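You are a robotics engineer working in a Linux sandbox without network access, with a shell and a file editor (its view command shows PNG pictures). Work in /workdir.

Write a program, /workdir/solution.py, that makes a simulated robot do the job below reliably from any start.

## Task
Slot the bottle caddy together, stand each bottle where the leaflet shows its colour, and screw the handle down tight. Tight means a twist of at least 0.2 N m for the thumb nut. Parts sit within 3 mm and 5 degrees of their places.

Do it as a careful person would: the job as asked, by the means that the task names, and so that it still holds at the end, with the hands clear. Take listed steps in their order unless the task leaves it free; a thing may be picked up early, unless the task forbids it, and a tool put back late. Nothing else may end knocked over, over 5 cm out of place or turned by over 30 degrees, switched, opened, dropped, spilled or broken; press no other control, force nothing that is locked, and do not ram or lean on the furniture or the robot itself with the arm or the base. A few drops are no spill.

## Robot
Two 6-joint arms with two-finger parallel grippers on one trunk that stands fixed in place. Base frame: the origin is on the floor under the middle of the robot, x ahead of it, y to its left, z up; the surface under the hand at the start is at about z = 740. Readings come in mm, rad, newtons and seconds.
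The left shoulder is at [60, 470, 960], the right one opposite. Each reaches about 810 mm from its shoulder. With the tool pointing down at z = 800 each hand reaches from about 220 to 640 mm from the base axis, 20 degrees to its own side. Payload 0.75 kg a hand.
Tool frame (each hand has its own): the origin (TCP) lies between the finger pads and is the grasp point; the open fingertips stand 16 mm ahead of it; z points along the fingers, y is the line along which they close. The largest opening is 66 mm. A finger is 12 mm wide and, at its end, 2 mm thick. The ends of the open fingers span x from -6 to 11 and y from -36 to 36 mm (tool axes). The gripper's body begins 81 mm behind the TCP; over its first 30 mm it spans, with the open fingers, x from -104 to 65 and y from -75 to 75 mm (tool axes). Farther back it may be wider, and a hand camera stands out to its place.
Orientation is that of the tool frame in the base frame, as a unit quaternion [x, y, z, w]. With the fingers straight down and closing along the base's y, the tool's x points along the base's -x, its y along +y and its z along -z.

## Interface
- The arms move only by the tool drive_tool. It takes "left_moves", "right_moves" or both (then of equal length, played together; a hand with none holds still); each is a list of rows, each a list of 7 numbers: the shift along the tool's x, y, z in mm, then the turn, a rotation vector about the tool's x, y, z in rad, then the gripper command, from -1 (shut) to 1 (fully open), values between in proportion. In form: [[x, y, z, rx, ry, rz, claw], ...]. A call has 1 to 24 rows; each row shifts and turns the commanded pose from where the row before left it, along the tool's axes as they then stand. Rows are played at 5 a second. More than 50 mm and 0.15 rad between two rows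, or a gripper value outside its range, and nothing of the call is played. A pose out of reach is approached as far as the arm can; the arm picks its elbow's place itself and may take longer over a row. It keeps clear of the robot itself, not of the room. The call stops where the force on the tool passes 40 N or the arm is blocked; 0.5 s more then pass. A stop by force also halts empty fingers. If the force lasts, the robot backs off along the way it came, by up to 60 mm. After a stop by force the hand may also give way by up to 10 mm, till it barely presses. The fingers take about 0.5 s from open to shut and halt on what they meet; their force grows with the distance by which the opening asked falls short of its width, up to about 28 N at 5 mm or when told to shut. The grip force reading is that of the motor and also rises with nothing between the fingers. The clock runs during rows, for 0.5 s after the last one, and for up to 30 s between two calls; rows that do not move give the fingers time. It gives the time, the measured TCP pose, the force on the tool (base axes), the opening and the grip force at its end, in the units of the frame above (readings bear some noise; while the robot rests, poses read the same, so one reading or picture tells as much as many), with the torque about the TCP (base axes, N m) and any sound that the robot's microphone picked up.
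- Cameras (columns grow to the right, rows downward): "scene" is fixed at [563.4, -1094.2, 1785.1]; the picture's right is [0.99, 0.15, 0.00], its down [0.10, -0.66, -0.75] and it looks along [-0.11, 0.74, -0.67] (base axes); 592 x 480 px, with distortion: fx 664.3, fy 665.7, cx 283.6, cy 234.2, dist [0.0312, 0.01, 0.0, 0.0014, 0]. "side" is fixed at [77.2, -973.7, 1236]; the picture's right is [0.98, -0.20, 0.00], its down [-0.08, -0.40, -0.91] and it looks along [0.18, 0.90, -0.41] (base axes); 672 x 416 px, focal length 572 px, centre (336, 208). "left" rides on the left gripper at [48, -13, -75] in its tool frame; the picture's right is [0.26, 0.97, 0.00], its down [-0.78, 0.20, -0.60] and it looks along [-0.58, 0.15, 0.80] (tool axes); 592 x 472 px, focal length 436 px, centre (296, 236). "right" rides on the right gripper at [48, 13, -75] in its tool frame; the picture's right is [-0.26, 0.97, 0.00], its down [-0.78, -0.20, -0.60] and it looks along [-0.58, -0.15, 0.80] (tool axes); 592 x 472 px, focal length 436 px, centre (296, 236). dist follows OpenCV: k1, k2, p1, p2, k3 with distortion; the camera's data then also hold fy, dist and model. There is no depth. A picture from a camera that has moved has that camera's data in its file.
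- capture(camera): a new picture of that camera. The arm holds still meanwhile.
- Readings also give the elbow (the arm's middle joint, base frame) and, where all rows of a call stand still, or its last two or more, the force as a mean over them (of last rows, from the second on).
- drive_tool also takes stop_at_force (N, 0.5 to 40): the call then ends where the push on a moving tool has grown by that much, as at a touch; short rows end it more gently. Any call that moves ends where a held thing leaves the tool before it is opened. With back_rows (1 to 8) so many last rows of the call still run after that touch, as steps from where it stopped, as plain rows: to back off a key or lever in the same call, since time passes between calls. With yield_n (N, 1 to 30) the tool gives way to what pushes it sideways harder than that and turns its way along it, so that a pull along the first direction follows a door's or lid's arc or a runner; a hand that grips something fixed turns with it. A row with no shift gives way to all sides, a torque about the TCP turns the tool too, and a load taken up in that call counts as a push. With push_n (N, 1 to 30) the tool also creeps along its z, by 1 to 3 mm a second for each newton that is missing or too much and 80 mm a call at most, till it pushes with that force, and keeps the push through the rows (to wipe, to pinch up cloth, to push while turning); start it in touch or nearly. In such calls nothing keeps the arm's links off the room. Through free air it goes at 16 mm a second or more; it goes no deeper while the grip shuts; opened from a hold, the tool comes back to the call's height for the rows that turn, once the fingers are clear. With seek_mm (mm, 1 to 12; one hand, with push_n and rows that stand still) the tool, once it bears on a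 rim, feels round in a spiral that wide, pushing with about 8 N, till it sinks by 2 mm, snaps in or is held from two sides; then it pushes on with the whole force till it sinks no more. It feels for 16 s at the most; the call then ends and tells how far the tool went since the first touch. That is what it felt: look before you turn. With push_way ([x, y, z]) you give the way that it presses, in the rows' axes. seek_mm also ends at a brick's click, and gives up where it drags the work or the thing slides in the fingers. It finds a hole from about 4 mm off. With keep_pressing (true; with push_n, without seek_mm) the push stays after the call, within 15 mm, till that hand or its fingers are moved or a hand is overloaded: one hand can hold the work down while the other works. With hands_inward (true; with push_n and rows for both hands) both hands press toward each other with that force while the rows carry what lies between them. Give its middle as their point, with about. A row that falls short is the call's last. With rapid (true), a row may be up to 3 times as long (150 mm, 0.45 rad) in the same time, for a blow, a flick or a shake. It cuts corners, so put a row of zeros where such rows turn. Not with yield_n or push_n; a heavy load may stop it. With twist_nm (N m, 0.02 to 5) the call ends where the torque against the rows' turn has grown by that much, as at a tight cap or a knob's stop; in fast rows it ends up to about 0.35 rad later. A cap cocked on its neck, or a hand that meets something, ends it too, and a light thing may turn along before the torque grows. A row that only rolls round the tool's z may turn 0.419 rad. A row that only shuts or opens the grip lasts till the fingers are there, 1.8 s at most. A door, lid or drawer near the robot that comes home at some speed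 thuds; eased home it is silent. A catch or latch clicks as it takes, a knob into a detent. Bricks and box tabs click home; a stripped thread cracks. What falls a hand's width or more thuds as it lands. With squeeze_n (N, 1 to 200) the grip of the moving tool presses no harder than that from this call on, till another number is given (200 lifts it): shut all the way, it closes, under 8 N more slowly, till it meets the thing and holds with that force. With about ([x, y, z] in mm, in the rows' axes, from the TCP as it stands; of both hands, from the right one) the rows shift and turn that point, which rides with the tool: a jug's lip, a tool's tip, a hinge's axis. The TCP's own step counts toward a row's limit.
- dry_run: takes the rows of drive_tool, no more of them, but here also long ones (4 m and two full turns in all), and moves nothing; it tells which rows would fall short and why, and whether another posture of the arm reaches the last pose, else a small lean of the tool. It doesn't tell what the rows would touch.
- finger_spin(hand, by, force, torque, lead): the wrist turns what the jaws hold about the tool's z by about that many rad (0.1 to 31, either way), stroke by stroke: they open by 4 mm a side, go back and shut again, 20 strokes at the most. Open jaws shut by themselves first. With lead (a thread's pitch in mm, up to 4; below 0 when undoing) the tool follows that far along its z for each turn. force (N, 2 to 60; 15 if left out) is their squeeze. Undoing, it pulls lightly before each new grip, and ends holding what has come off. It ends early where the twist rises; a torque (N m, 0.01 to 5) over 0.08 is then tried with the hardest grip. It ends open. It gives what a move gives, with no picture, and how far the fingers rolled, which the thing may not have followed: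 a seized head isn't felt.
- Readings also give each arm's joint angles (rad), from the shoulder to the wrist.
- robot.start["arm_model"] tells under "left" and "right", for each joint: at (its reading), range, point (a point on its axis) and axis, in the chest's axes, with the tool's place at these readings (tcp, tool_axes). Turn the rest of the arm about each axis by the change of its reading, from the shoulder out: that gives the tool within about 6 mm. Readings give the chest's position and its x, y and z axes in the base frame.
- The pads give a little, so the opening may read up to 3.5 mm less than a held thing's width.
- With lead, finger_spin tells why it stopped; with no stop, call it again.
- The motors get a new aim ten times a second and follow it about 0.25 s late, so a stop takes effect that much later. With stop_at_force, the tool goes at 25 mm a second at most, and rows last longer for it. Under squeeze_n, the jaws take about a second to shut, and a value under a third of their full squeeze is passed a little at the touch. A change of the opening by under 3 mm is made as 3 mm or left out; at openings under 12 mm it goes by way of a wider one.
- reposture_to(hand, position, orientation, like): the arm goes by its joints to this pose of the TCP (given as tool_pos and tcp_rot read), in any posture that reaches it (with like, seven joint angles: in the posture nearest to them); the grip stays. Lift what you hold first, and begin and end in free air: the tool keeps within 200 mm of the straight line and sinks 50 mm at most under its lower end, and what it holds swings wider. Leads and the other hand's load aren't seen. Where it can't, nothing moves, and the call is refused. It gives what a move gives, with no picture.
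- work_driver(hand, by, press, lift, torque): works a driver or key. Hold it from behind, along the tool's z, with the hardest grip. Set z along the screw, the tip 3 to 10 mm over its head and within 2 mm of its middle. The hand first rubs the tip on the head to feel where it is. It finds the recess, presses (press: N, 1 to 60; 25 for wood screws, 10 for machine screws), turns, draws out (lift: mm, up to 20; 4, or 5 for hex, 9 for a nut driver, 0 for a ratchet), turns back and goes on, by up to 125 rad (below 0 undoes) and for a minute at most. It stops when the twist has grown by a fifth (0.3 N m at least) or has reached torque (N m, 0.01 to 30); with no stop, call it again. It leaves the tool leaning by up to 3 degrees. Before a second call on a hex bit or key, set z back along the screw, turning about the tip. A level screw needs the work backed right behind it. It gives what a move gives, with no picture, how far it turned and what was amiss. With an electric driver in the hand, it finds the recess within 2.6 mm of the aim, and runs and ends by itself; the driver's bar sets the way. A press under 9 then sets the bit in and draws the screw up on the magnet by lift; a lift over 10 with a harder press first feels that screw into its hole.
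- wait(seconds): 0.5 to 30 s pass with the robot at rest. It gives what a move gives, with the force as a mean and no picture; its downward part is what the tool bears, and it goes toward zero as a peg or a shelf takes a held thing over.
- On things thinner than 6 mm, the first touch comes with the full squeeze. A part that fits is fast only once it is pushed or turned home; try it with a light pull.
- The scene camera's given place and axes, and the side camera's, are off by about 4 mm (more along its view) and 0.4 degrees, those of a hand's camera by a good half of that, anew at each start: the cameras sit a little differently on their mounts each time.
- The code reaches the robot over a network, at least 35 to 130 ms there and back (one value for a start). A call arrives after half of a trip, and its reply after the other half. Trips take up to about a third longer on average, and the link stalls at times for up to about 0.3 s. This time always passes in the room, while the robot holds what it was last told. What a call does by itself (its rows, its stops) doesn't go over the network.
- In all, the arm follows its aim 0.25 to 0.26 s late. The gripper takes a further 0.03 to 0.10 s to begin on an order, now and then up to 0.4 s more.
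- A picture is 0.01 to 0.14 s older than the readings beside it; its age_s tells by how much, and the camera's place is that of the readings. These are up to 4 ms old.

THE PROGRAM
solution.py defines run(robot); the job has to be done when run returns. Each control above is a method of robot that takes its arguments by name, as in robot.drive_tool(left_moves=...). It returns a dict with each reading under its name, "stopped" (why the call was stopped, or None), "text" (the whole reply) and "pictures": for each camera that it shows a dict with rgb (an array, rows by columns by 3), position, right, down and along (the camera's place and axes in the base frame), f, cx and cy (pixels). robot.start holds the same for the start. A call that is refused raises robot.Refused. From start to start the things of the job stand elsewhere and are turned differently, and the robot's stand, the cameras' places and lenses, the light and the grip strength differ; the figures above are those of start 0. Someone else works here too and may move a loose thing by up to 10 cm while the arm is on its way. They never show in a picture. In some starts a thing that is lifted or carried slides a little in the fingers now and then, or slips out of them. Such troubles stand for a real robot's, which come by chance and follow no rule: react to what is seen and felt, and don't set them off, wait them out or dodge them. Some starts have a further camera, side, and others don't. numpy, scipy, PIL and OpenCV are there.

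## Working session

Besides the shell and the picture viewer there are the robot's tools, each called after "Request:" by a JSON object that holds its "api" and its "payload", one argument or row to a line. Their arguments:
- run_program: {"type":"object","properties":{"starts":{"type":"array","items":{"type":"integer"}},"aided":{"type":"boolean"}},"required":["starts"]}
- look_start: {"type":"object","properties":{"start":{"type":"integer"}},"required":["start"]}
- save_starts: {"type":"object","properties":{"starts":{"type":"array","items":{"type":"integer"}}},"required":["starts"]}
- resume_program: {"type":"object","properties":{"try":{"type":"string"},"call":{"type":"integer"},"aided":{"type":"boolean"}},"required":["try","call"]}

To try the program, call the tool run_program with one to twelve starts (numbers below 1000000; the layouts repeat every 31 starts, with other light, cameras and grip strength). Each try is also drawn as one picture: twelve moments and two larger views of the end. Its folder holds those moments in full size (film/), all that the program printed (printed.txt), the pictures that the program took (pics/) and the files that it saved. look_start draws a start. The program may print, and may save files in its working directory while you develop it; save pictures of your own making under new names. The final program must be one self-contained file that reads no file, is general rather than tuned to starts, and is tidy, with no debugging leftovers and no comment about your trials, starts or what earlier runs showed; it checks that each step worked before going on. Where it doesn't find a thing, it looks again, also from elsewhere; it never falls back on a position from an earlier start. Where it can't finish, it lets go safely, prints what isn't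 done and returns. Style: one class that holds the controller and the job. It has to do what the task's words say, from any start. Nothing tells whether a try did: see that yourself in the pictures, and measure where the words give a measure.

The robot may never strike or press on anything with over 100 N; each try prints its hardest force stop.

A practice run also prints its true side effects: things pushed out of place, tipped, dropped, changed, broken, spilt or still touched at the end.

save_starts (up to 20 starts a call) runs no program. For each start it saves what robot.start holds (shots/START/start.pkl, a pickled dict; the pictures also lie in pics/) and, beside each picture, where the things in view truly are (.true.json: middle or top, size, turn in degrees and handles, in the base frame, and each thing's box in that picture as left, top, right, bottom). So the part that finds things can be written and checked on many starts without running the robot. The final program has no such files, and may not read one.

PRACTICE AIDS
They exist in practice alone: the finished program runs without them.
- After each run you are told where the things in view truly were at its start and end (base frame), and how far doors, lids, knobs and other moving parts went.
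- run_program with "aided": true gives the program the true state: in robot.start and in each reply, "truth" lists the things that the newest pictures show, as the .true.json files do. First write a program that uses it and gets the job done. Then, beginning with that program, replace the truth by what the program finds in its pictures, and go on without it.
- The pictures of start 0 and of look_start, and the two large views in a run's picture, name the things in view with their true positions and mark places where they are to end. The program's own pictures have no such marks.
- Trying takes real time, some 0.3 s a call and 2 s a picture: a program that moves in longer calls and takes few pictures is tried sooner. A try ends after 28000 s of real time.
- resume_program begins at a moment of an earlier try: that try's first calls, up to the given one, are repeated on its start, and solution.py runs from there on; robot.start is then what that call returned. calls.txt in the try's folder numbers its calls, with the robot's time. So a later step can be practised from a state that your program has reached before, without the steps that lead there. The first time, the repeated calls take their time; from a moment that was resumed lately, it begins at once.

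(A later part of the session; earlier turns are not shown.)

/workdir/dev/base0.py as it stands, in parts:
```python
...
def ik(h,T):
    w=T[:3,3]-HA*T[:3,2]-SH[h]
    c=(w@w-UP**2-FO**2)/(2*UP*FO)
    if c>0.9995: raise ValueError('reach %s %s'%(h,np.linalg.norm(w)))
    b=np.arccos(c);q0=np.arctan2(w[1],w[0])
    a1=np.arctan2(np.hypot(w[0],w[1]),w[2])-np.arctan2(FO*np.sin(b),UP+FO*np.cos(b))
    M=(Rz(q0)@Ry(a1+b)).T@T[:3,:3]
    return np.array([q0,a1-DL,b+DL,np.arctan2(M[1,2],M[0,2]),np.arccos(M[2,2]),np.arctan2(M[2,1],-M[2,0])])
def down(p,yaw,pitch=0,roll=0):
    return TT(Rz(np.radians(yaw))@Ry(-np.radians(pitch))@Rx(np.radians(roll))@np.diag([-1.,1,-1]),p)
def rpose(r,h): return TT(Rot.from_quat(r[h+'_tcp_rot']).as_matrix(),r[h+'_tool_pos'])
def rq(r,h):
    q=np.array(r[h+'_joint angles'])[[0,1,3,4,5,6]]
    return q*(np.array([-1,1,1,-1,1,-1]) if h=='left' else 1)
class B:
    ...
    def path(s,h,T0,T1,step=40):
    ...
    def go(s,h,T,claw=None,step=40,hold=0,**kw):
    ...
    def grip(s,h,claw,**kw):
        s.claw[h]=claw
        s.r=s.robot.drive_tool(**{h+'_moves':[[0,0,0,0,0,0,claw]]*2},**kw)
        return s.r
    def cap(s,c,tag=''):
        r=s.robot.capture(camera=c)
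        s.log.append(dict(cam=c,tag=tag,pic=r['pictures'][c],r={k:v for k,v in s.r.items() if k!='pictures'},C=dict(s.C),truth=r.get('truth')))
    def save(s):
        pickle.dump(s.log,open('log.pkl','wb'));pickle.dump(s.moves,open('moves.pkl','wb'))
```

View /workdir/view/a.png

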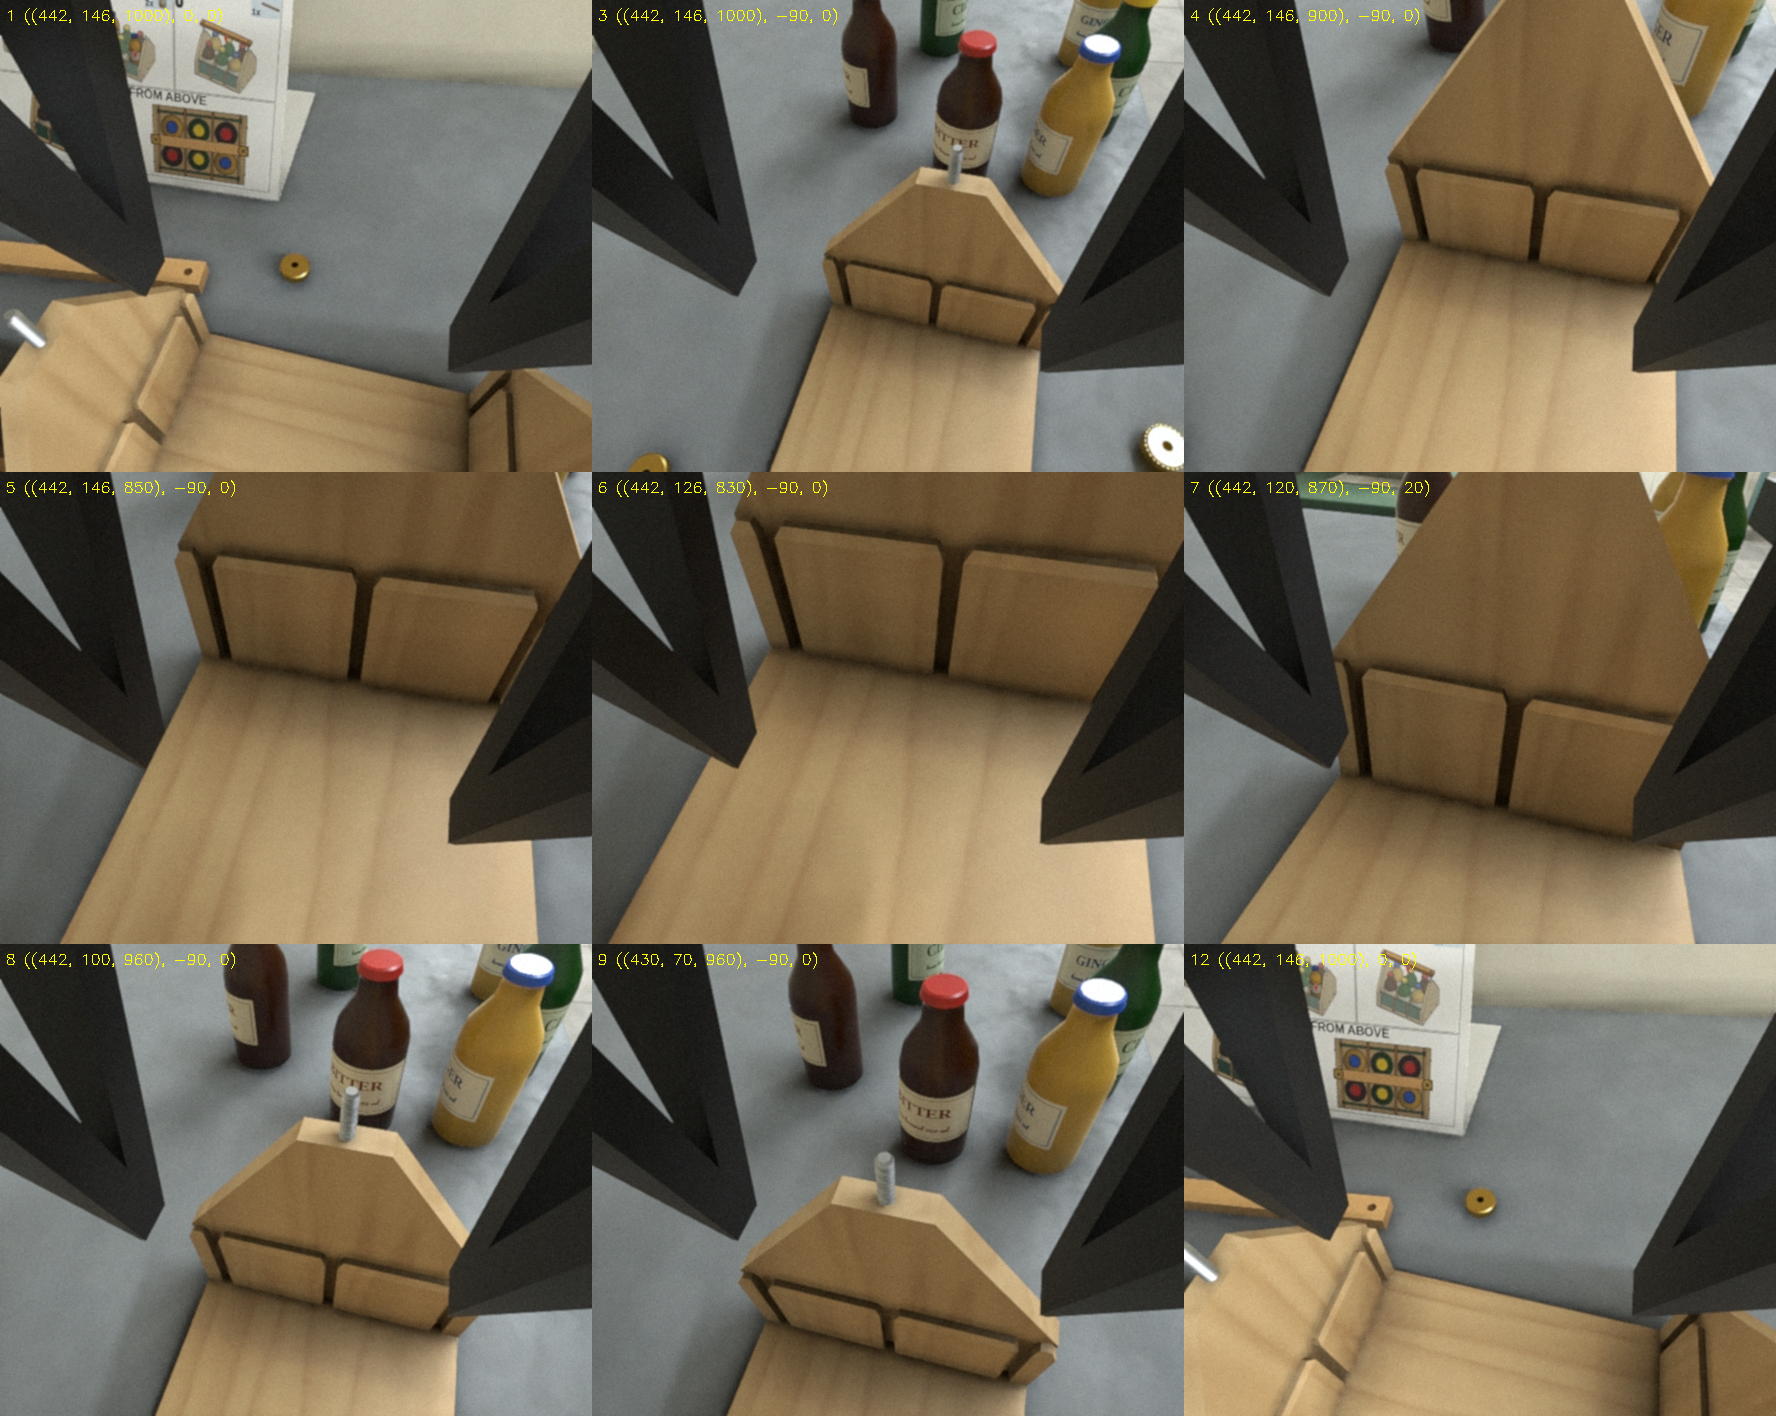

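View /workdir/view/b.png

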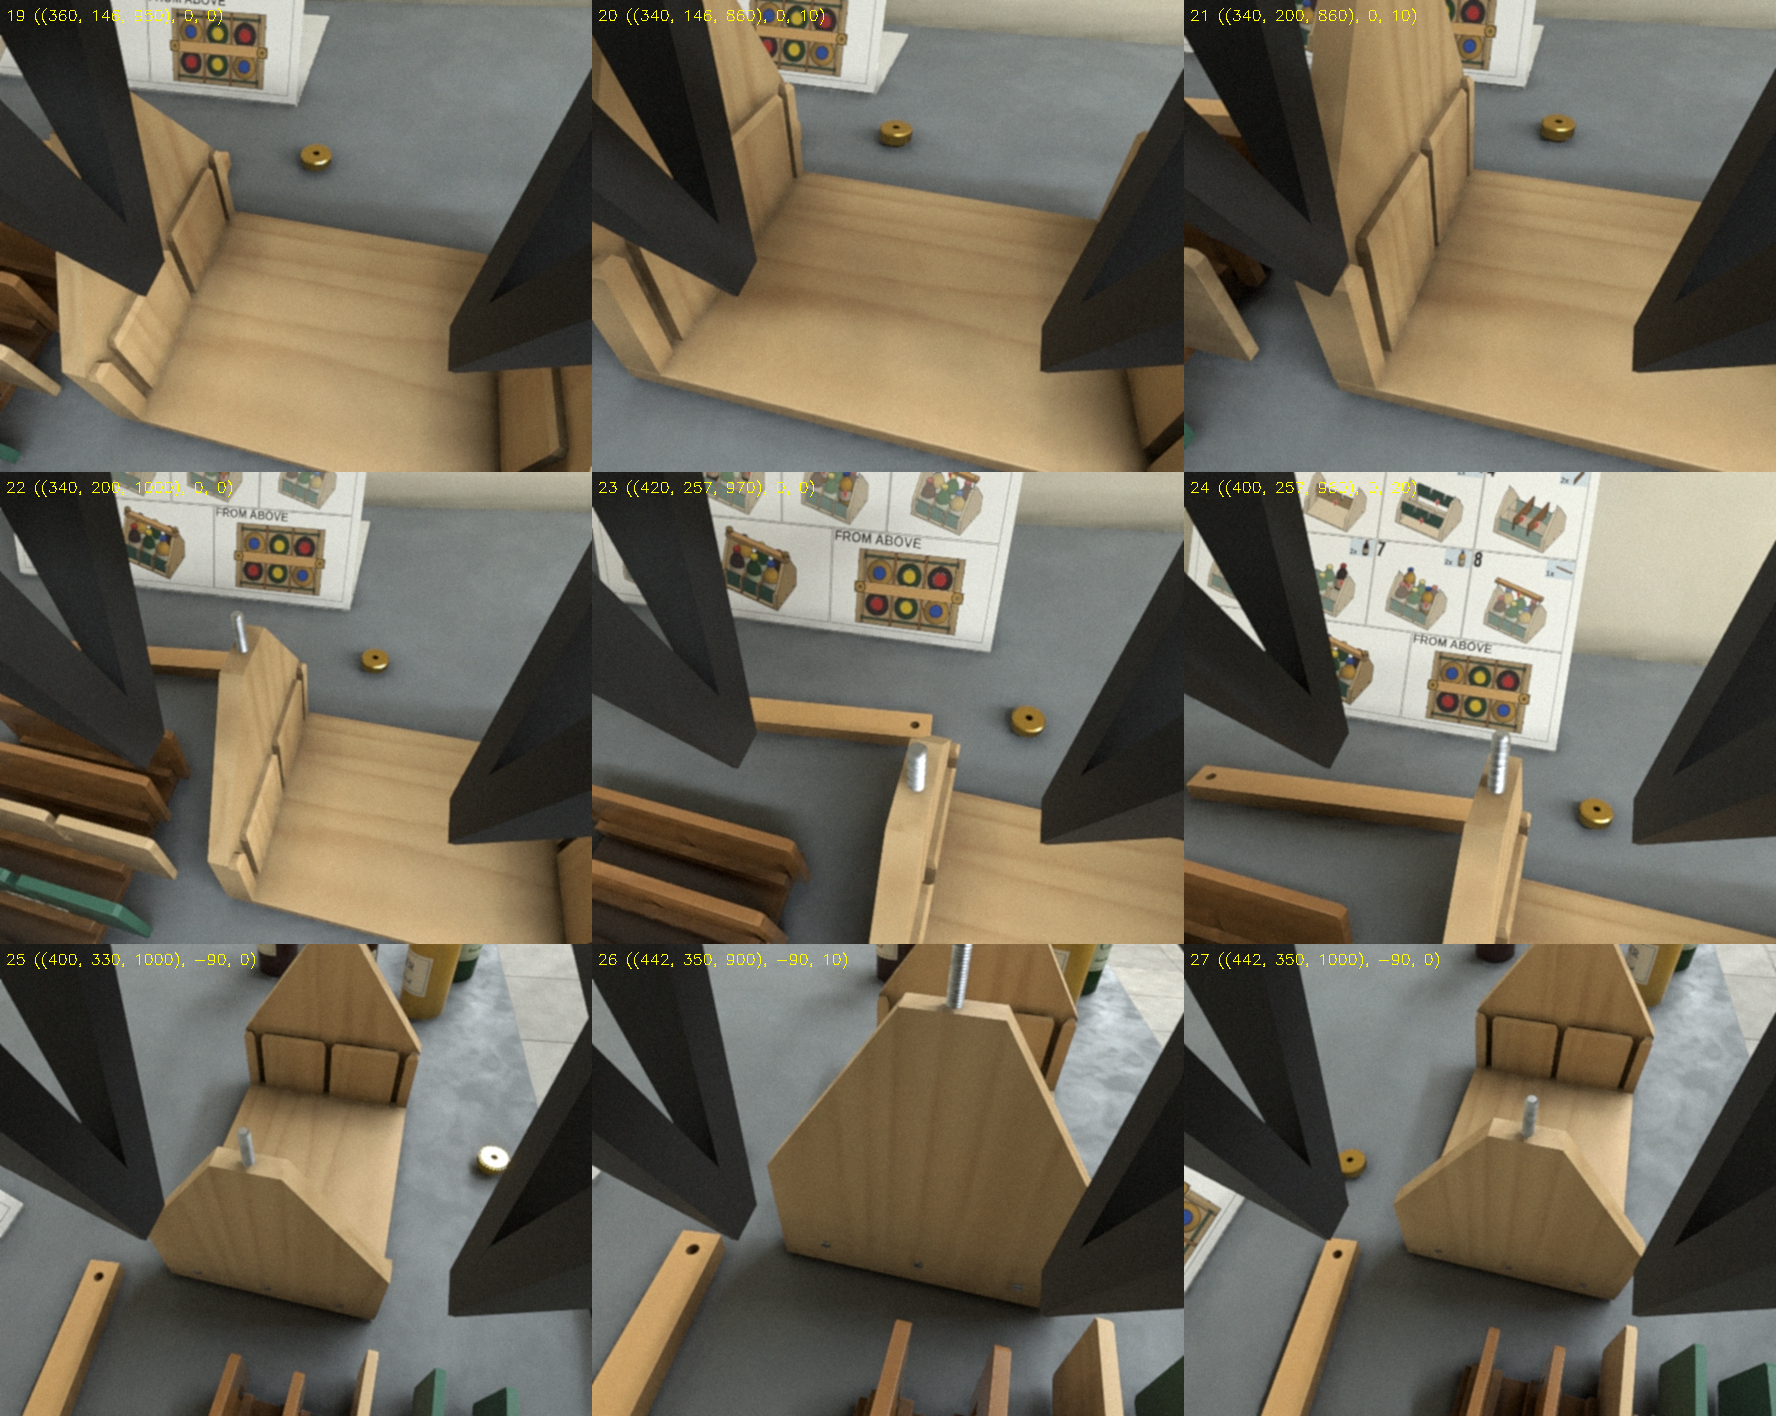

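```bash
cd /workdir/dev && cat > /tmp/m.py <<'E'
import sys;sys.path.insert(0,'/workdir/dev')
from base0 import *
M=pickle.load(open('/workdir/runs/006_start1/moves.pkl','rb'))
np.set_printoptions(precision=1,suppress=True,linewidth=200)
prev=None
for i,(h,T,r) in enumerate(M):
    qc=ik(h,T);q=rq(r,h)
    if prev is not None and h=='left' and (i<80 or i>100):
        print(i,'dq',(qc-prev)*1000,'err',(q-qc)*1000,'p',rpose(r,h)[:3,3]-T[:3,3],'F',np.array(r[h+'_contact_force']))
    prev=qc
E
python3 /tmp/m.py | tr -s ' '
cat > p2.py <<'E'
def run(robot):
    b=B(robot)
    try: job(b)
    finally: b.save()
def job(b):
    h='left'
    def rep(t):
        r=b.robot.wait(seconds=1.0);b.r=r
        c=b.robot.capture(camera='side')
        print(t,r[h+'_tool_pos'],r[h+'_contact_force'],r[h+'_moment'],r[h+'_width'],r[h+'_grip_force'],[(x['centre'],x['yaw'],x['tilt']) for x in c['truth'] if x['name']=='caddy frame'])
    b.go('right',down([300,-400,1080],0))
    b.go(h,down([442,257,980],0));b.go(h,down([442,257,880],0),step=20);rep('open')
    b.grip(h,-1);rep('shut');b.cap(h);b.cap('scene')
    b.go(h,down([442,257,900],0),step=5);rep('lift');b.cap(h)
    b.go(h,down([442,257,930],0),step=5);rep('lift');b.cap(h);b.cap('scene')
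    b.go(h,down([442,257,885],0),step=5);rep('down')
    b.go(h,down([472,257,885],0),step=5);rep('drag')
    b.go(h,down([472,237,885],0),step=5);rep('drag')
    b.go(h,down([472,237,885],-40),step=5);rep('turn')
    b.go(h,down([400,237,885],-40),step=5);rep('drag')
    b.grip(h,1);b.go(h,down([400,237,1000],-40));rep('free')
E
cat base0.py p2.py > ../solution.py
```

```text
1 dq [-858.1 512.8 -461.3 0. -51.5 -858.1] err [ 0.3 -4.4 3.7 3. 8.1 -1.7] p [-1.7 2.2 0.6] F [-1.9 0.8 -1.3]
2 dq [-129.1 366.9 -389.5 0. 22.6 -129.1] err [ 0.4 -1.3 4.2 3. 0.5 5.4] p [-0.1 1.3 -0.3] F [-3.5 3.3 -0.4]
3 dq [ 0. 0. 0. 0. 0. 785.4] err [ 0.4 2.7 -4.8 3. 2.5 -5. ] p [0.9 0.4 0.3] F [-1.2 0.9 0.3]
4 dq [ 0. 0. 0. 0. 0. 785.4] err [ 0.4 2.7 -4.8 3. 2.5 -1.4] p [0.9 0.4 0.3] F [-1.3 1.1 0.2]
5 dq [ 0. 48.5 254.8 0. -303.3 -0. ] err [ 0.4 -2.8 -9.6 3. 5.8 -1.4] p [ 2. -0.8 4.1] F [ 0.9 -0.6 1.4]
6 dq [ 0. 60.4 69.7 0. -130.1 0. ] err [ 0.4 -3.2 -8.3 3. 6.9 -1.4] p [ 1.7 -0.5 4.3] F [0.5 0.1 1. ]
7 dq [-29.7 72.9 -61.7 0. -11.2 -29.7] err [ 5.1 -8.1 8.4 3. 2.1 3.3] p [0.6 3.5 2.4] F [-2.8 2.6 2.5]
8 dq [ 97.7 -167.7 202. -347.9 -217.3 278.6] err [ -1.6 19.7 -6.6 17.9 2.4 -11.3] p [ 0.6 1.8 -9.3] F [ 4. -2.9 -0.5]
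9 dq [-134. 128.8 -577.6 347.9 631.8 -314.9] err [-0.6 -3.2 7. 5. -2.4 3.6] p [ 0.2 1.8 -0.7] F [-3.6 3.4 -1.8]
10 dq [ -54.9 71. -127.4 0. 56.5 -54.9] err [-2.7 -0.1 -0.6 7. 2.1 3.5] p [-0.4 0.2 0. ] F [-4.1 4.5 -1. ]
11 dq [ 120.9 -213.8 240.2 0. -26.4 906.3] err [-5.6 24.7 -7.8 7. 0.5 -1.8] p [ 1.2 -1.9 -9.9] F [ 4. -2.6 0.9]
12 dq [ 0. 0. 0. 0. 0. 785.4] err [-3.6 24.7 -7.8 7. 0.5 -5.2] p [ 1.5 -1.5 -9.9] F [ 3.3 -2.5 -0.3]
13 dq [ 0. 0. 0. 0. 0. -3141.6] err [-1.6 24.7 -7.8 5. 5.5 1.4] p [ 1.1 -0.8 -9.9] F [ 2.4 -2.9 -0.2]
14 dq [ 0. 0. 0. 0. 0. -785.4] err [-1.6 23.7 -7.8 5. 2.5 1.8] p [ 1.6 -1.3 -9.8] F [ 1.9 -0.9 0.5]
15 dq [ 0. 0. 0. 0. 0. -785.4] err [-1.6 23.7 -7.8 3. 4.5 3.2] p [ 1.1 -1.3 -9.8] F [ 3.5 -2. -0.5]
16 dq [ 0. 48.5 254.8 0. -303.3 0. ] err [ 0.4 -0.8 -16.6 3. 12.8 3.2] p [ 2.1 -0.8 5.5] F [0.4 0.1 2. ]
17 dq [ 31.2 34.5 153.4 0. -187.9 31.2] err [ 4.2 -2.3 -15.1 2. 11.8 2. ] p [ 3.9 -0.1 5.4] F [ 1. -0.1 1.1]
18 dq [ 199.5 -329.2 124.4 -164.3 128.9 247.2] err [ 1.7 19.9 -8.4 5.3 -0.2 -2.2] p [ 2.7 0.4 -6. ] F [ 3.9 -2.1 -0.1]
19 dq [-230.8 246.2 -532.6 164.3 362.3 1292.3] err [ 0.4 -1.3 0.2 5. 5.5 -5.6] p [-0.1 2. 0.5] F [-3.3 2.9 -1.2]
20 dq [-120.4 -199.5 486.6 0. -287.1 -120.4] err [ -2.2 22.2 -11.4 7. 10.6 -3.2] p [ 1.2 0.2 -6.6] F [ 3.6 -3.9 -0.1]
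21 dq [ -98.9 19.7 310.6 179.7 -428.4 -205.9] err [ 2.7 -8.4 -3. 7.3 6. 3.7] p [2.7 0.9 4.3] F [ 0.7 -0.5 0.8]
22 dq [ 89.5 -111.9 176.7 -1.2 -76.8 80.2] err [ 0.2 13.4 -4.7 8.5 3.7 0.5] p [ 1.2 1.2 -3.7] F [ 0.9 -2.4 -0.5]
23 dq [ 66. -115.1 -363.8 -178.5 588.9 182.3] err [-7.8 14.5 6.1 12. -3.2 -7.8] p [-0.8 -0.1 -7.7] F [-1.2 -0.1 -2.1]
24 dq [232.9 115.2 -56.3 0. -59. 232.9] err [ -3.7 -6.7 5.4 7. 4.8 -10.7] p [-1.9 1.1 1. ] F [-2.2 1.6 0. ]
25 dq [-130.6 -206.6 353.6 266.3 -408.7 -262.2] err [-0.1 14.8 -8.2 5.7 6.5 -2.6] p [ 1.9 0.4 -3.6] F [ 2.4 -2.8 0.4]
26 dq [ 274.3 22.6 -209.1 -266.3 448.2 1976.6] err [-0.4 -7.8 8.9 2. -3.7 2.8] p [-1.4 0.6 -0.2] F [-3.4 1.8 -0.5]
27 dq [ 170.9 186.2 113.3 -196.7 -329.5 266.5] err [ -2.2 -7. -11.4 2.7 9.7 -6.7] p [ 2.1 -0.9 5.6] F [0.8 0.8 0.8]
28 dq [ -84.6 -80.2 -251.3 196.7 361.4 -180.3] err [ 4.4 12.2 7.9 2. -2.6 4.6] p [-0.4 2.3 -6.8] F [-0.8 0.7 -1.4]
29 dq [-159.3 -66. 87.2 0. -21.1 -159.3] err [ 0.6 12.2 -6.3 2. 5.5 4.9] p [ 1.4 0.2 -2.7] F [ 3.4 -1.3 -0.2]
30 dq [ 0. -1.2 -5.3 0. 6.4 0. ] err [ 0.6 11.3 1. 2. -2.9 4.9] p [ 1.2 0.3 -4.5] F [ 1.7 -1. 0.1]
31 dq [ 0. -1.1 -5.3 0. 6.4 0. ] err [ 0.6 12.5 6.3 2. -2.4 4.9] p [ 0.1 0.9 -6.6] F [ 0. 0.1 -1. ]
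32 dq [ 0. -1.1 -5.4 0. 6.5 0. ] err [ 0.6 13.5 9.7 2. -3.8 4.9] p [-0.5 1.3 -8. ] F [ 0. -0.5 -1.6]
33 dq [ 0. -1. -5.4 0. 6.5 0. ] err [ 0.6 11.6 13.1 2. -5.3 2.9] p [-1. 1.5 -8.1] F [ 0.5 0.4 -2.2]
34 dq [ 0. -1. -5.5 0. 6.5 0. ] err [ 0.6 12.6 9.6 2. -4.8 2.9] p [-0.3 1.1 -7.4] F [-0.4 -0.4 -2. ]
35 dq [ 0. -1. -5.5 0. 6.5 0. ] err [ 0.6 11.5 10.1 2. -2.2 2.9] p [-0.6 1.4 -7.5] F [-0.2 -0.1 -1.3]
36 dq [ 0. -0.9 -5.6 0. 6.5 0. ] err [ 0.6 10.5 12.7 2. -3.7 2.9] p [-1.1 1.5 -7.5] F [ 0.4 0. -1.6]
37 dq [ 0. -0.9 -5.6 0. 6.5 0. ] err [ 0.6 11.3 12.3 2. -5.2 2.9] p [-0.9 1.3 -8. ] F [ 1.4 0.5 -1.9]
38 dq [ 0. 0.9 5.6 0. -6.5 0. ] err [ 0.6 10.5 6.7 2. 1.3 2.9] p [-0.9 1.3 -6. ] F [ 0.4 0.8 -0.7]
39 dq [ 0. 0.9 5.6 0. -6.5 0. ] err [0.6 9.5 1.1 2. 4.8 2.9] p [-0.5 1.2 -3.8] F [ 2.1 -0.6 -1.1]
40 dq [ 0. 1. 5.5 0. -6.5 0. ] err [ 0.6 8.6 -4.4 2. 4.2 2.9] p [ 0.8 0.4 -2. ] F [ 1.9 -0.4 0.6]
41 dq [ 0. 1. 5.5 0. -6.5 0. ] err [ 0.6 7.6 -7.9 2. 3.7 0.9] p [ 1.5 0.1 -0.7] F [ 2.1 -1.5 0.6]
42 dq [ 0. 1. 5.4 0. -6.5 0. ] err [ 0.6 6.5 -4.3 2. 1.2 0.9] p [ 1.4 0.3 -1.4] F [ 3.2 -1.4 1.2]
43 dq [ 0. 1.1 5.4 0. -6.5 0. ] err [ 0.6 5.5 -4.7 2. 2.6 0.9] p [ 1.1 0.5 -0.8] F [ 2.6 -1.3 0.9]
44 dq [ 0. 1.1 5.3 0. -6.4 0. ] err [ 0.6 4.3 -6. 2. 4.1 0.9] p [1.5 0.2 0.5] F [ 1.6 -0.2 0.1]
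45 dq [ 0. 1.2 5.3 0. -6.4 0. ] err [ 0.6 3.2 -4.3 2. 3.5 0.9] p [0.8 0.3 0. ] F [ 2.9 -1.1 1.9]
46 dq [ 0. 1.2 5.2 0. -6.4 0. ] err [ 0.6 2. -6.5 2. 4.9 0.9] p [1.5 0.3 1.3] F [ 1.2 -0.8 1.3]
47 dq [ 0. 1.2 5.2 0. -6.4 0. ] err [ 0.6 0.7 -6.7 2. 4.4 0.9] p [1.2 0.3 1.7] F [ 1.9 -1. 1.1]
48 dq [ 0. 1.3 5.1 0. -6.4 0. ] err [ 0.6 -0.6 -4.8 2. 1.8 0.9] p [1. 0.4 1.5] F [ 1.4 -0.3 1.4]
49 dq [ 0. 1.3 5.1 0. -6.4 0. ] err [ 0.6 -1.9 -9.9 2. 6.2 0.9] p [1.4 0.2 3.4] F [ 0.7 -1.3 1.2]
50 dq [ 0. -1.3 -5.1 0. 6.4 0. ] err [ 0.6 -0.6 -4.8 2. -0.2 0.9] p [1.4 0.2 1.4] F [ 2.5 -1.5 0.7]
51 dq [ 0. -1.3 -5.1 0. 6.4 0. ] err [ 0.6 0.7 0.3 2. -4.6 0.9] p [ 0.9 0.5 -0.6] F [ 0.6 -0.5 0.7]
52 dq [ 0. -1.2 -5.2 0. 6.4 0. ] err [ 0.6 2. 5.5 2. -4.1 0.9] p [-0.2 1. -2.6] F [-0.9 0.5 -1.3]
53 dq [ 0. -1.2 -5.2 0. 6.4 0. ] err [ 0.6 3.2 9.7 2. -3.5 0.9] p [-0.8 1.5 -4. ] F [-0.8 0.7 -0.4]
54 dq [ 2.3 5.8 -7.5 0. 1.7 2.3] err [-1.7 -2.6 10.2 2. -3.2 -1.5] p [-1.3 0.6 -1.5] F [-2.2 0.9 -1.4]
55 dq [ 2.3 5.8 -7.5 0. 1.7 2.3] err [-4. -8.4 10.7 2. -3.9 -1.8] p [-2.9 0.2 -0.1] F [-3.3 1.2 -2. ]
56 dq [ 2.3 5.8 -7.6 0. 1.8 2.3] err [-2.3 -9.2 7.3 2. 0.3 -0.1] p [-2.5 0.1 1.3] F [-3. 0.9 -1.1]
57 dq [ 2.3 5.8 -7.6 0. 1.8 2.3] err [ -2.6 -10.1 9.9 2. -1.5 -1.4] p [-2.5 0.2 1.2] F [-3.2 1.4 -0.8]
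58 dq [ 2.3 5.8 -7.7 0. 1.8 2.3] err [-4.8 -9.9 8.6 2. -2.3 -3.6] p [-2.8 -0.4 0.9] F [-3.3 0.9 -1.5]
59 dq [ 2.2 5.9 -7.7 0. 1.9 2.2] err [-4.1 -8.8 9.3 2. -2.2 -3.9] p [-2.7 -0.3 1.1] F [-2.1 1.5 -1.1]
60 dq [ 2.2 5.9 -7.8 0. 1.9 2.2] err [-4.3 -7.6 8.1 2. -2.1 -2.1] p [-2.2 -0.2 0.7] F [-2.2 1.2 -0.7]
61 dq [ 2.2 5.9 -7.8 0. 1.9 2.2] err [-3.5 -6.5 8. 2. -3. -3.3] p [-2. -0.3 0.3] F [-2.9 0.6 0. ]
62 dq [-2.2 -5.9 7.8 0. -1.9 -2.2] err [-1.3 -0.6 0.1 2. -1.1 -1.1] p [ 0. -0.3 0.3] F [-1. 0.3 -0.5]
63 dq [-2.2 -5.9 7.8 0. -1.9 -2.2] err [ 0.9 5.2 -7.7 2. 0.8 1.1] p [ 2. -0.3 0.3] F [ 1.5 -1. 0.1]
64 dq [-2.2 -5.9 7.7 0. -1.9 -2.2] err [ 3.2 11.1 -7.4 2. 2.7 3.4] p [ 2. 0.8 -2.1] F [ 3.7 -1.1 1.7]
65 dq [-2.3 -5.8 7.7 0. -1.8 -2.3] err [ 4.4 14.9 -8.1 2. 3.5 4.6] p [ 2.5 0.8 -3.5] F [ 3.8 -1.7 0.1]
66 dq [-2.3 -5.8 7.6 0. -1.8 -2.3] err [ 6.7 13.8 -8.7 2. 3.3 4.9] p [ 2.9 1.5 -3.1] F [ 3.5 -1.4 1.8]
67 dq [-2.3 -5.8 7.6 0. -1.8 -2.3] err [ 5. 14.6 -7.3 2. 3.1 5.2] p [ 2.6 1.3 -3.5] F [ 3.1 -1.2 0.4]
68 dq [-2.3 -5.8 7.5 0. -1.7 -2.3] err [ 5.3 13.4 -5.8 2. 3.8 4.5] p [ 2.4 1.4 -3.3] F [ 4.2 -1.3 0.3]
69 dq [-2.3 -5.8 7.5 0. -1.7 -2.3] err [ 6.6 13.2 -6.3 2. 3.5 4.9] p [ 2.6 1.5 -3.3] F [ 3.6 -1.9 1.3]
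70 dq [-2.4 -5.8 7.4 0. -1.6 -2.4] err [ 5. 13.9 -4.7 2. 1.1 5.2] p [ 2.4 1.1 -3.9] F [ 2.3 -1.9 0.2]
71 dq [-2.4 -5.8 7.4 0. -1.6 -2.4] err [ 5.4 14.7 -7.1 2. 1.8 5.6] p [ 2.7 0.9 -3.4] F [ 3.8 -1.7 0.8]
72 dq [-2.4 -5.8 7.3 0. -1.6 -2.4] err [ 2.8 13.5 -7.4 2. 3.3 3. ] p [ 2.2 0.3 -2.7] F [2.6 0.1 0.1]
73 dq [-2.4 -5.7 7.3 0. -1.5 -2.4] err [ 4.2 10.2 -4.7 2. 0.9 2.4] p [ 1.7 0.8 -3.3] F [ 3.1 -1.7 0.9]
74 dq [ 2.4 5.7 -7.3 0. 1.5 2.4] err [ 1.8 4.5 4.6 2. -0.7 0. ] p [-0.3 0.8 -3.4] F [ 1.5 0. -1.2]
75 dq [ 2.4 5.8 -7.3 0. 1.6 2.4] err [-0.6 -1.3 7.9 2. -2.2 -2.4] p [-1.8 0.6 -2.8] F [-1.7 0.6 -1.7]
76 dq [ 2.4 5.8 -7.4 0. 1.6 2.4] err [-3. -7.1 8.3 2. -3.9 -1.8] p [-2.3 -0.3 -0.5] F [-2.4 -0.3 -1. ]
77 dq [ 2.4 5.8 -7.4 0. 1.6 2.4] err [ -4.4 -10.8 10.7 2. -3.5 -2.1] p [-2.7 -0.1 0.7] F [-2.2 0.6 -1.3]
78 dq [ 4.7 -2.9 3.7 0. -0.8 4.7] err [-5.1 -6. 4. 2. -0.7 -3.9] p [-1.5 -1.1 0.7] F [-1.9 0.9 0.1]
79 dq [ 4.7 -2.8 3.7 0. -0.8 4.7] err [-4.8 -3.1 0.4 2. 0.1 -1.6] p [-0.5 -1.1 0.8] F [-0.7 -0.1 -0.2]
101 dq [ 4.7 -2.9 3.7 0. -0.8 4.7] err [-4.4 5.2 -6.3 2. 1.5 -2.1] p [ 1. -1.6 -0.3] F [ 2.7 -1.3 0.6]
102 dq [ 0. 0. 0. 0. 0. -8.7] err [-0.4 5.2 -6.3 2. 1.5 6.6] p [ 1.4 -0.5 -0.5] F [ 1.9 -0.9 0.6]
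103 dq [ 0. 0. 0. 0. 0. -8.7] err [-0.4 5.2 -6.3 2. 1.5 3.3] p [ 1.4 -0.6 -0.5] F [ 1.5 -0.6 0.5]
104 dq [ 0. 0. 0. 0. 0. -8.7] err [-0.4 5.2 -6.3 2. 1.5 6. ] p [ 1.4 -0.6 -0.5] F [ 1.4 -0.2 0.6]
105 dq [ 0. 0. 0. 0. 0. -8.7] err [-0.4 5.2 -6.3 2. 1.5 9.8] p [ 1.4 -0.6 -0.5] F [ 1.3 -1.4 0. ]
106 dq [0. 0. 0. 0. 0. 8.7] err [-0.4 5.2 -6.3 2. 1.5 -1. ] p [ 1.3 -0.6 -0.5] F [ 1.1 -0.9 -0.4]
107 dq [0. 0. 0. 0. 0. 8.7] err [-0.4 5.2 -6.3 -0. 1.5 -0.7] p [ 1.3 -0.6 -0.5] F [ 1.2 -0.6 0.9]
108 dq [0. 0. 0. 0. 0. 8.7] err [-0.4 5.2 -6.3 5. 1.5 -5.4] p [ 1.7 0.1 -0.5] F [2.2 0. 0.6]
109 dq [0. 0. 0. 0. 0. 8.7] err [-0.4 5.2 -6.3 3. 1.5 -0.1] p [ 1.6 -0.1 -0.5] F [ 1.7 -0.8 0.2]
110 dq [0. 0. 0. 0. 0. 8.7] err [-0.4 5.2 -6.3 3. 1.5 -0.9] p [ 1.6 -0.2 -0.5] F [ 1.8 -0.3 0.8]
111 dq [0. 0. 0. 0. 0. 8.7] err [-0.4 5.2 -6.3 3. 1.5 -0.6] p [ 1.5 -0.2 -0.5] F [ 0.8 -0.4 0.6]
112 dq [ 4.1 -2.5 3.2 -8. -4.6 -11.9] err [-1.5 7.7 -4.5 1. 1.1 6.3] p [ 1.1 -0.6 -1.6] F [ 3.3 -1.7 0.3]
113 dq [ 4.1 -2.5 3.3 -8. -4.6 5.6] err [-5.6 10.1 -7.8 9. 5.7 0.7] p [ 1.1 -0.6 -1.6] F [ 1.7 -0.8 0.5]
114 dq [ 4.1 -2.4 3.3 -8.1 -4.5 5.7] err [-4.7 10.6 -2. 5. -0.8 -7. ] p [ 0.8 -1. -3.5] F [ 2.5 -1.8 0.4]
115 dq [ 4.2 -2.4 3.3 -8.1 -4.5 5.8] err [ 0.1 10. -2.3 1.1 -1.3 -0.8] p [ 0.9 -0.1 -3.2] F [ 2.4 -2. -0.1]
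116 dq [-4.2 2.4 -3.3 8.1 4.5 -5.8] err [ 4.3 7.6 1. -2. 1.2 3. ] p [ 0.5 1.2 -2.9] F [ 1.5 0. -1. ]
117 dq [-4.1 2.4 -3.3 8.1 4.5 -5.7] err [ 1.4 5.1 4.2 2. -3.3 -3.3] p [ 0.4 1.2 -3. ] F [ 1.3 -0.1 -0.8]
118 dq [-4.1 2.5 -3.3 8. 4.6 -5.6] err [2.5 2.7 6.5 1. 1.1 2.3] p [-0.8 1.5 -2.6] F [-1.3 0.5 -0.1]
119 dq [-4.1 2.5 -3.2 8. 4.6 -5.6] err [ 4.6 0.2 3.7 -2. 1.5 2.9] p [-0.6 2.3 -1.5] F [-2.2 1.4 -0.9]
120 dq [-4.1 2.5 -3.2 7.9 4.6 -5.5] err [ 1.7 -2.4 7. 2.1 0.8 -1.7] p [-1.3 1.8 -1.2] F [-2.1 0.2 -1.4]
121 dq [-4.1 2.6 -3.2 7.9 4.7 -5.4] err [ 5.8 -4.9 10.2 -3.8 -3.8 3.8] p [-1.2 1.9 -1.2] F [-1.6 1.1 -1.2]
122 dq [ 6.1 -10.1 13. -11.8 -18.6 8.1] err [-0.3 5.2 -2.8 5. 3.8 -4.3] p [ 0.1 0.5 -1.5] F [ 0.6 -0.3 -0.1]
123 dq [-2.1 -5. 6.5 4. -9.3 -2.9] err [ 1.8 10.2 -2.2 2. 1. -1.5] p [ 1.1 0.1 -3.1] F [ 3.7 -2.1 1.5]
124 dq [-2.1 -5. 6.5 4.1 -9.3 -2.9] err [ 3.9 15.2 -8.7 -2.1 8.3 -0.5] p [ 1.3 0.1 -3.1] F [ 3.2 -1.1 0. ]
125 dq [-2.1 -5. 6.5 4.1 -9.3 -3. ] err [ 4. 13.2 -6.2 -4.3 3.5 2.5] p [ 1.5 0. -3.4] F [ 2.9 -0.9 -0.2]
126 dq [ 2.1 5. -6.5 -4.1 9.3 3. ] err [ 1.9 8.2 2.3 3.9 -0.7 -4.5] p [ 0.5 1.1 -3.2] F [ 0.6 -0.6 -0.2]
127 dq [ 2.1 5. -6.5 -4.1 9.3 2.9] err [-0.2 3.2 8.8 6. -4. -0.5] p [-0.6 1.3 -3.2] F [-0.2 0.6 -0.8]
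128 dq [ 2.1 5. -6.5 -4. 9.3 2.9] err [-2.3 -1.8 8.2 8. -1.2 -3.3] p [-1.4 1.2 -1.4] F [-1.6 1.3 -1.4]
129 dq [ 2.1 5. -6.5 -4. 9.3 2.8] err [-2.4 -6.8 12.7 2. -7.5 -2.1] p [-2.2 0. -0.6] F [-1.9 0.5 -1.7]
130 dq [ 2. 5. -6.5 -3.9 9.3 2.7] err [-4.4 -8.9 10.2 5.9 -2.8 -2.9] p [-2.3 0.3 0.5] F [-2. 1.1 -0.5]
131 dq [ 2. 5.1 -6.5 -3.9 9.3 2.7] err [-3.4 -8.9 9.7 2.8 -1. -0.5] p [-2.5 0.3 0.5] F [-2.4 0.7 -1.4]
```

Request:
{"api": "run_program", "payload": {
  "starts": [1],
  "aided": true
}}

```text
start 1: the program ran to its end; ended at 39 s after 38 calls; force stops 0; side effects: none; picture: runs/007_start1/film.png
truly, at the start (base frame, mm): caddy frame middle [442.0, 146.0, 834.0], turned -90.0 degrees; side board middle [292.0, 410.0, 779.0], turned -92.0 degrees; side board middle [330.0, 408.0, 779.0], turned -92.0 degrees; middle board middle [368.0, 407.0, 779.0], turned -92.0 degrees; cross board middle [406.0, 406.0, 779.0], turned -92.0 degrees; cross board middle [444.0, 405.0, 779.0], turned -92.0 degrees; bitter stubby bottle middle [448.0, -134.0, 812.0], turned 160.0 degrees; bitter stubby bottle middle [558.0, -200.0, 812.0], turned 99.0 degrees; cider stubby bottle middle [322.0, -235.0, 812.0], turned -107.0 degrees; cider stubby bottle middle [508.0, -352.0, 812.0], turned -96.0 degrees; ginger stubby bottle middle [358.0, -145.0, 812.0], turned 90.0 degrees; ginger stubby bottle middle [329.0, -363.0, 812.0], turned -166.0 degrees; handle bar middle [562.0, 393.0, 747.0], turned -84.0 degrees; thumb nut middle [602.0, 194.0, 747.0], turned -56.0 degrees; thumb nut middle [276.0, 94.0, 747.0], turned 23.0 degrees; board stand middle [368.0, 407.0, 751.0], turned -92.0 degrees
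truly, at the end (base frame, mm): caddy frame middle [377.0, 142.0, 834.0], turned -110.0 degrees; side board middle [292.0, 410.0, 779.0], turned -92.0 degrees; side board middle [330.0, 408.0, 779.0], turned -92.0 degrees; middle board middle [368.0, 407.0, 779.0], turned -92.0 degrees; cross board middle [406.0, 406.0, 779.0], turned -92.0 degrees; cross board middle [444.0, 405.0, 779.0], turned -92.0 degrees; bitter stubby bottle middle [448.0, -134.0, 812.0], turned 160.0 degrees; bitter stubby bottle middle [558.0, -200.0, 812.0], turned 99.0 degrees; cider stubby bottle middle [322.0, -235.0, 812.0], turned -107.0 degrees; cider stubby bottle middle [508.0, -352.0, 812.0], turned -96.0 degrees; ginger stubby bottle middle [358.0, -145.0, 812.0], turned 90.0 degrees; ginger stubby bottle middle [329.0, -363.0, 812.0], turned -166.0 degrees; handle bar middle [562.0, 393.0, 747.0], turned -84.0 degrees; thumb nut middle [602.0, 194.0, 747.0], turned -56.0 degrees; thumb nut middle [260.0, 97.0, 747.0], turned 18.0 degrees; board stand middle [368.0, 407.0, 751.0], turned -92.0 degrees
open [444.8, 256.9, 884.4] [0.8, 0.0, 1.0] [0.07, 0.05, -0.02] 65.9 0.1 [([442.0, 146.0, 834.0], -90.0, 0)]
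shut [444.6, 257.0, 883.9] [0.1, 0.8, 3.0] [-0.2, 0.07, 0.01] 11.9 27.9 [([442.0, 146.0, 834.0], -90.0, 0)]
lift [439.6, 258.2, 887.9] [1.5, -0.9, -4.5] [-0.3, -0.19, 0.15] 11.9 28.0 [([439.0, 148.0, 836.0], -90.0, 1)]
lift [438.9, 259.9, 913.2] [0.6, -0.9, -8.2] [0.37, -0.03, -0.03] 12.2 28.2 [([435.0, 156.0, 848.0], -91.0, 8)]
down [446.0, 262.1, 888.9] [-0.4, 4.0, 2.4] [-0.17, 0.06, -0.15] 11.9 28.4 [([441.0, 152.0, 836.0], -92.0, 1)]
drag [469.8, 258.1, 884.7] [-5.5, 4.0, -0.5] [-0.3, -0.03, -0.35] 11.9 28.2 [([459.0, 148.0, 834.0], -95.0, 0)]
drag [474.6, 246.0, 885.5] [-5.2, 3.8, 1.1] [-0.23, -0.08, -0.28] 11.9 27.8 [([467.0, 136.0, 835.0], -93.0, 0)]
turn [476.2, 240.9, 887.1] [-0.4, -0.4, -0.1] [-0.45, 0.07, 0.5] 15.5 28.2 [([437.0, 139.0, 835.0], -111.0, 1)]
drag [411.5, 245.6, 885.3] [7.3, -0.9, 3.0] [-0.82, 0.41, 0.65] 15.8 28.0 [([376.0, 142.0, 835.0], -110.0, 1)]
free [398.9, 237.9, 990.6] [0.4, -0.3, -1.4] [-0.03, -0.06, -0.02] 65.9 0.1 [([377.0, 142.0, 834.0], -110.0, 0)]
```

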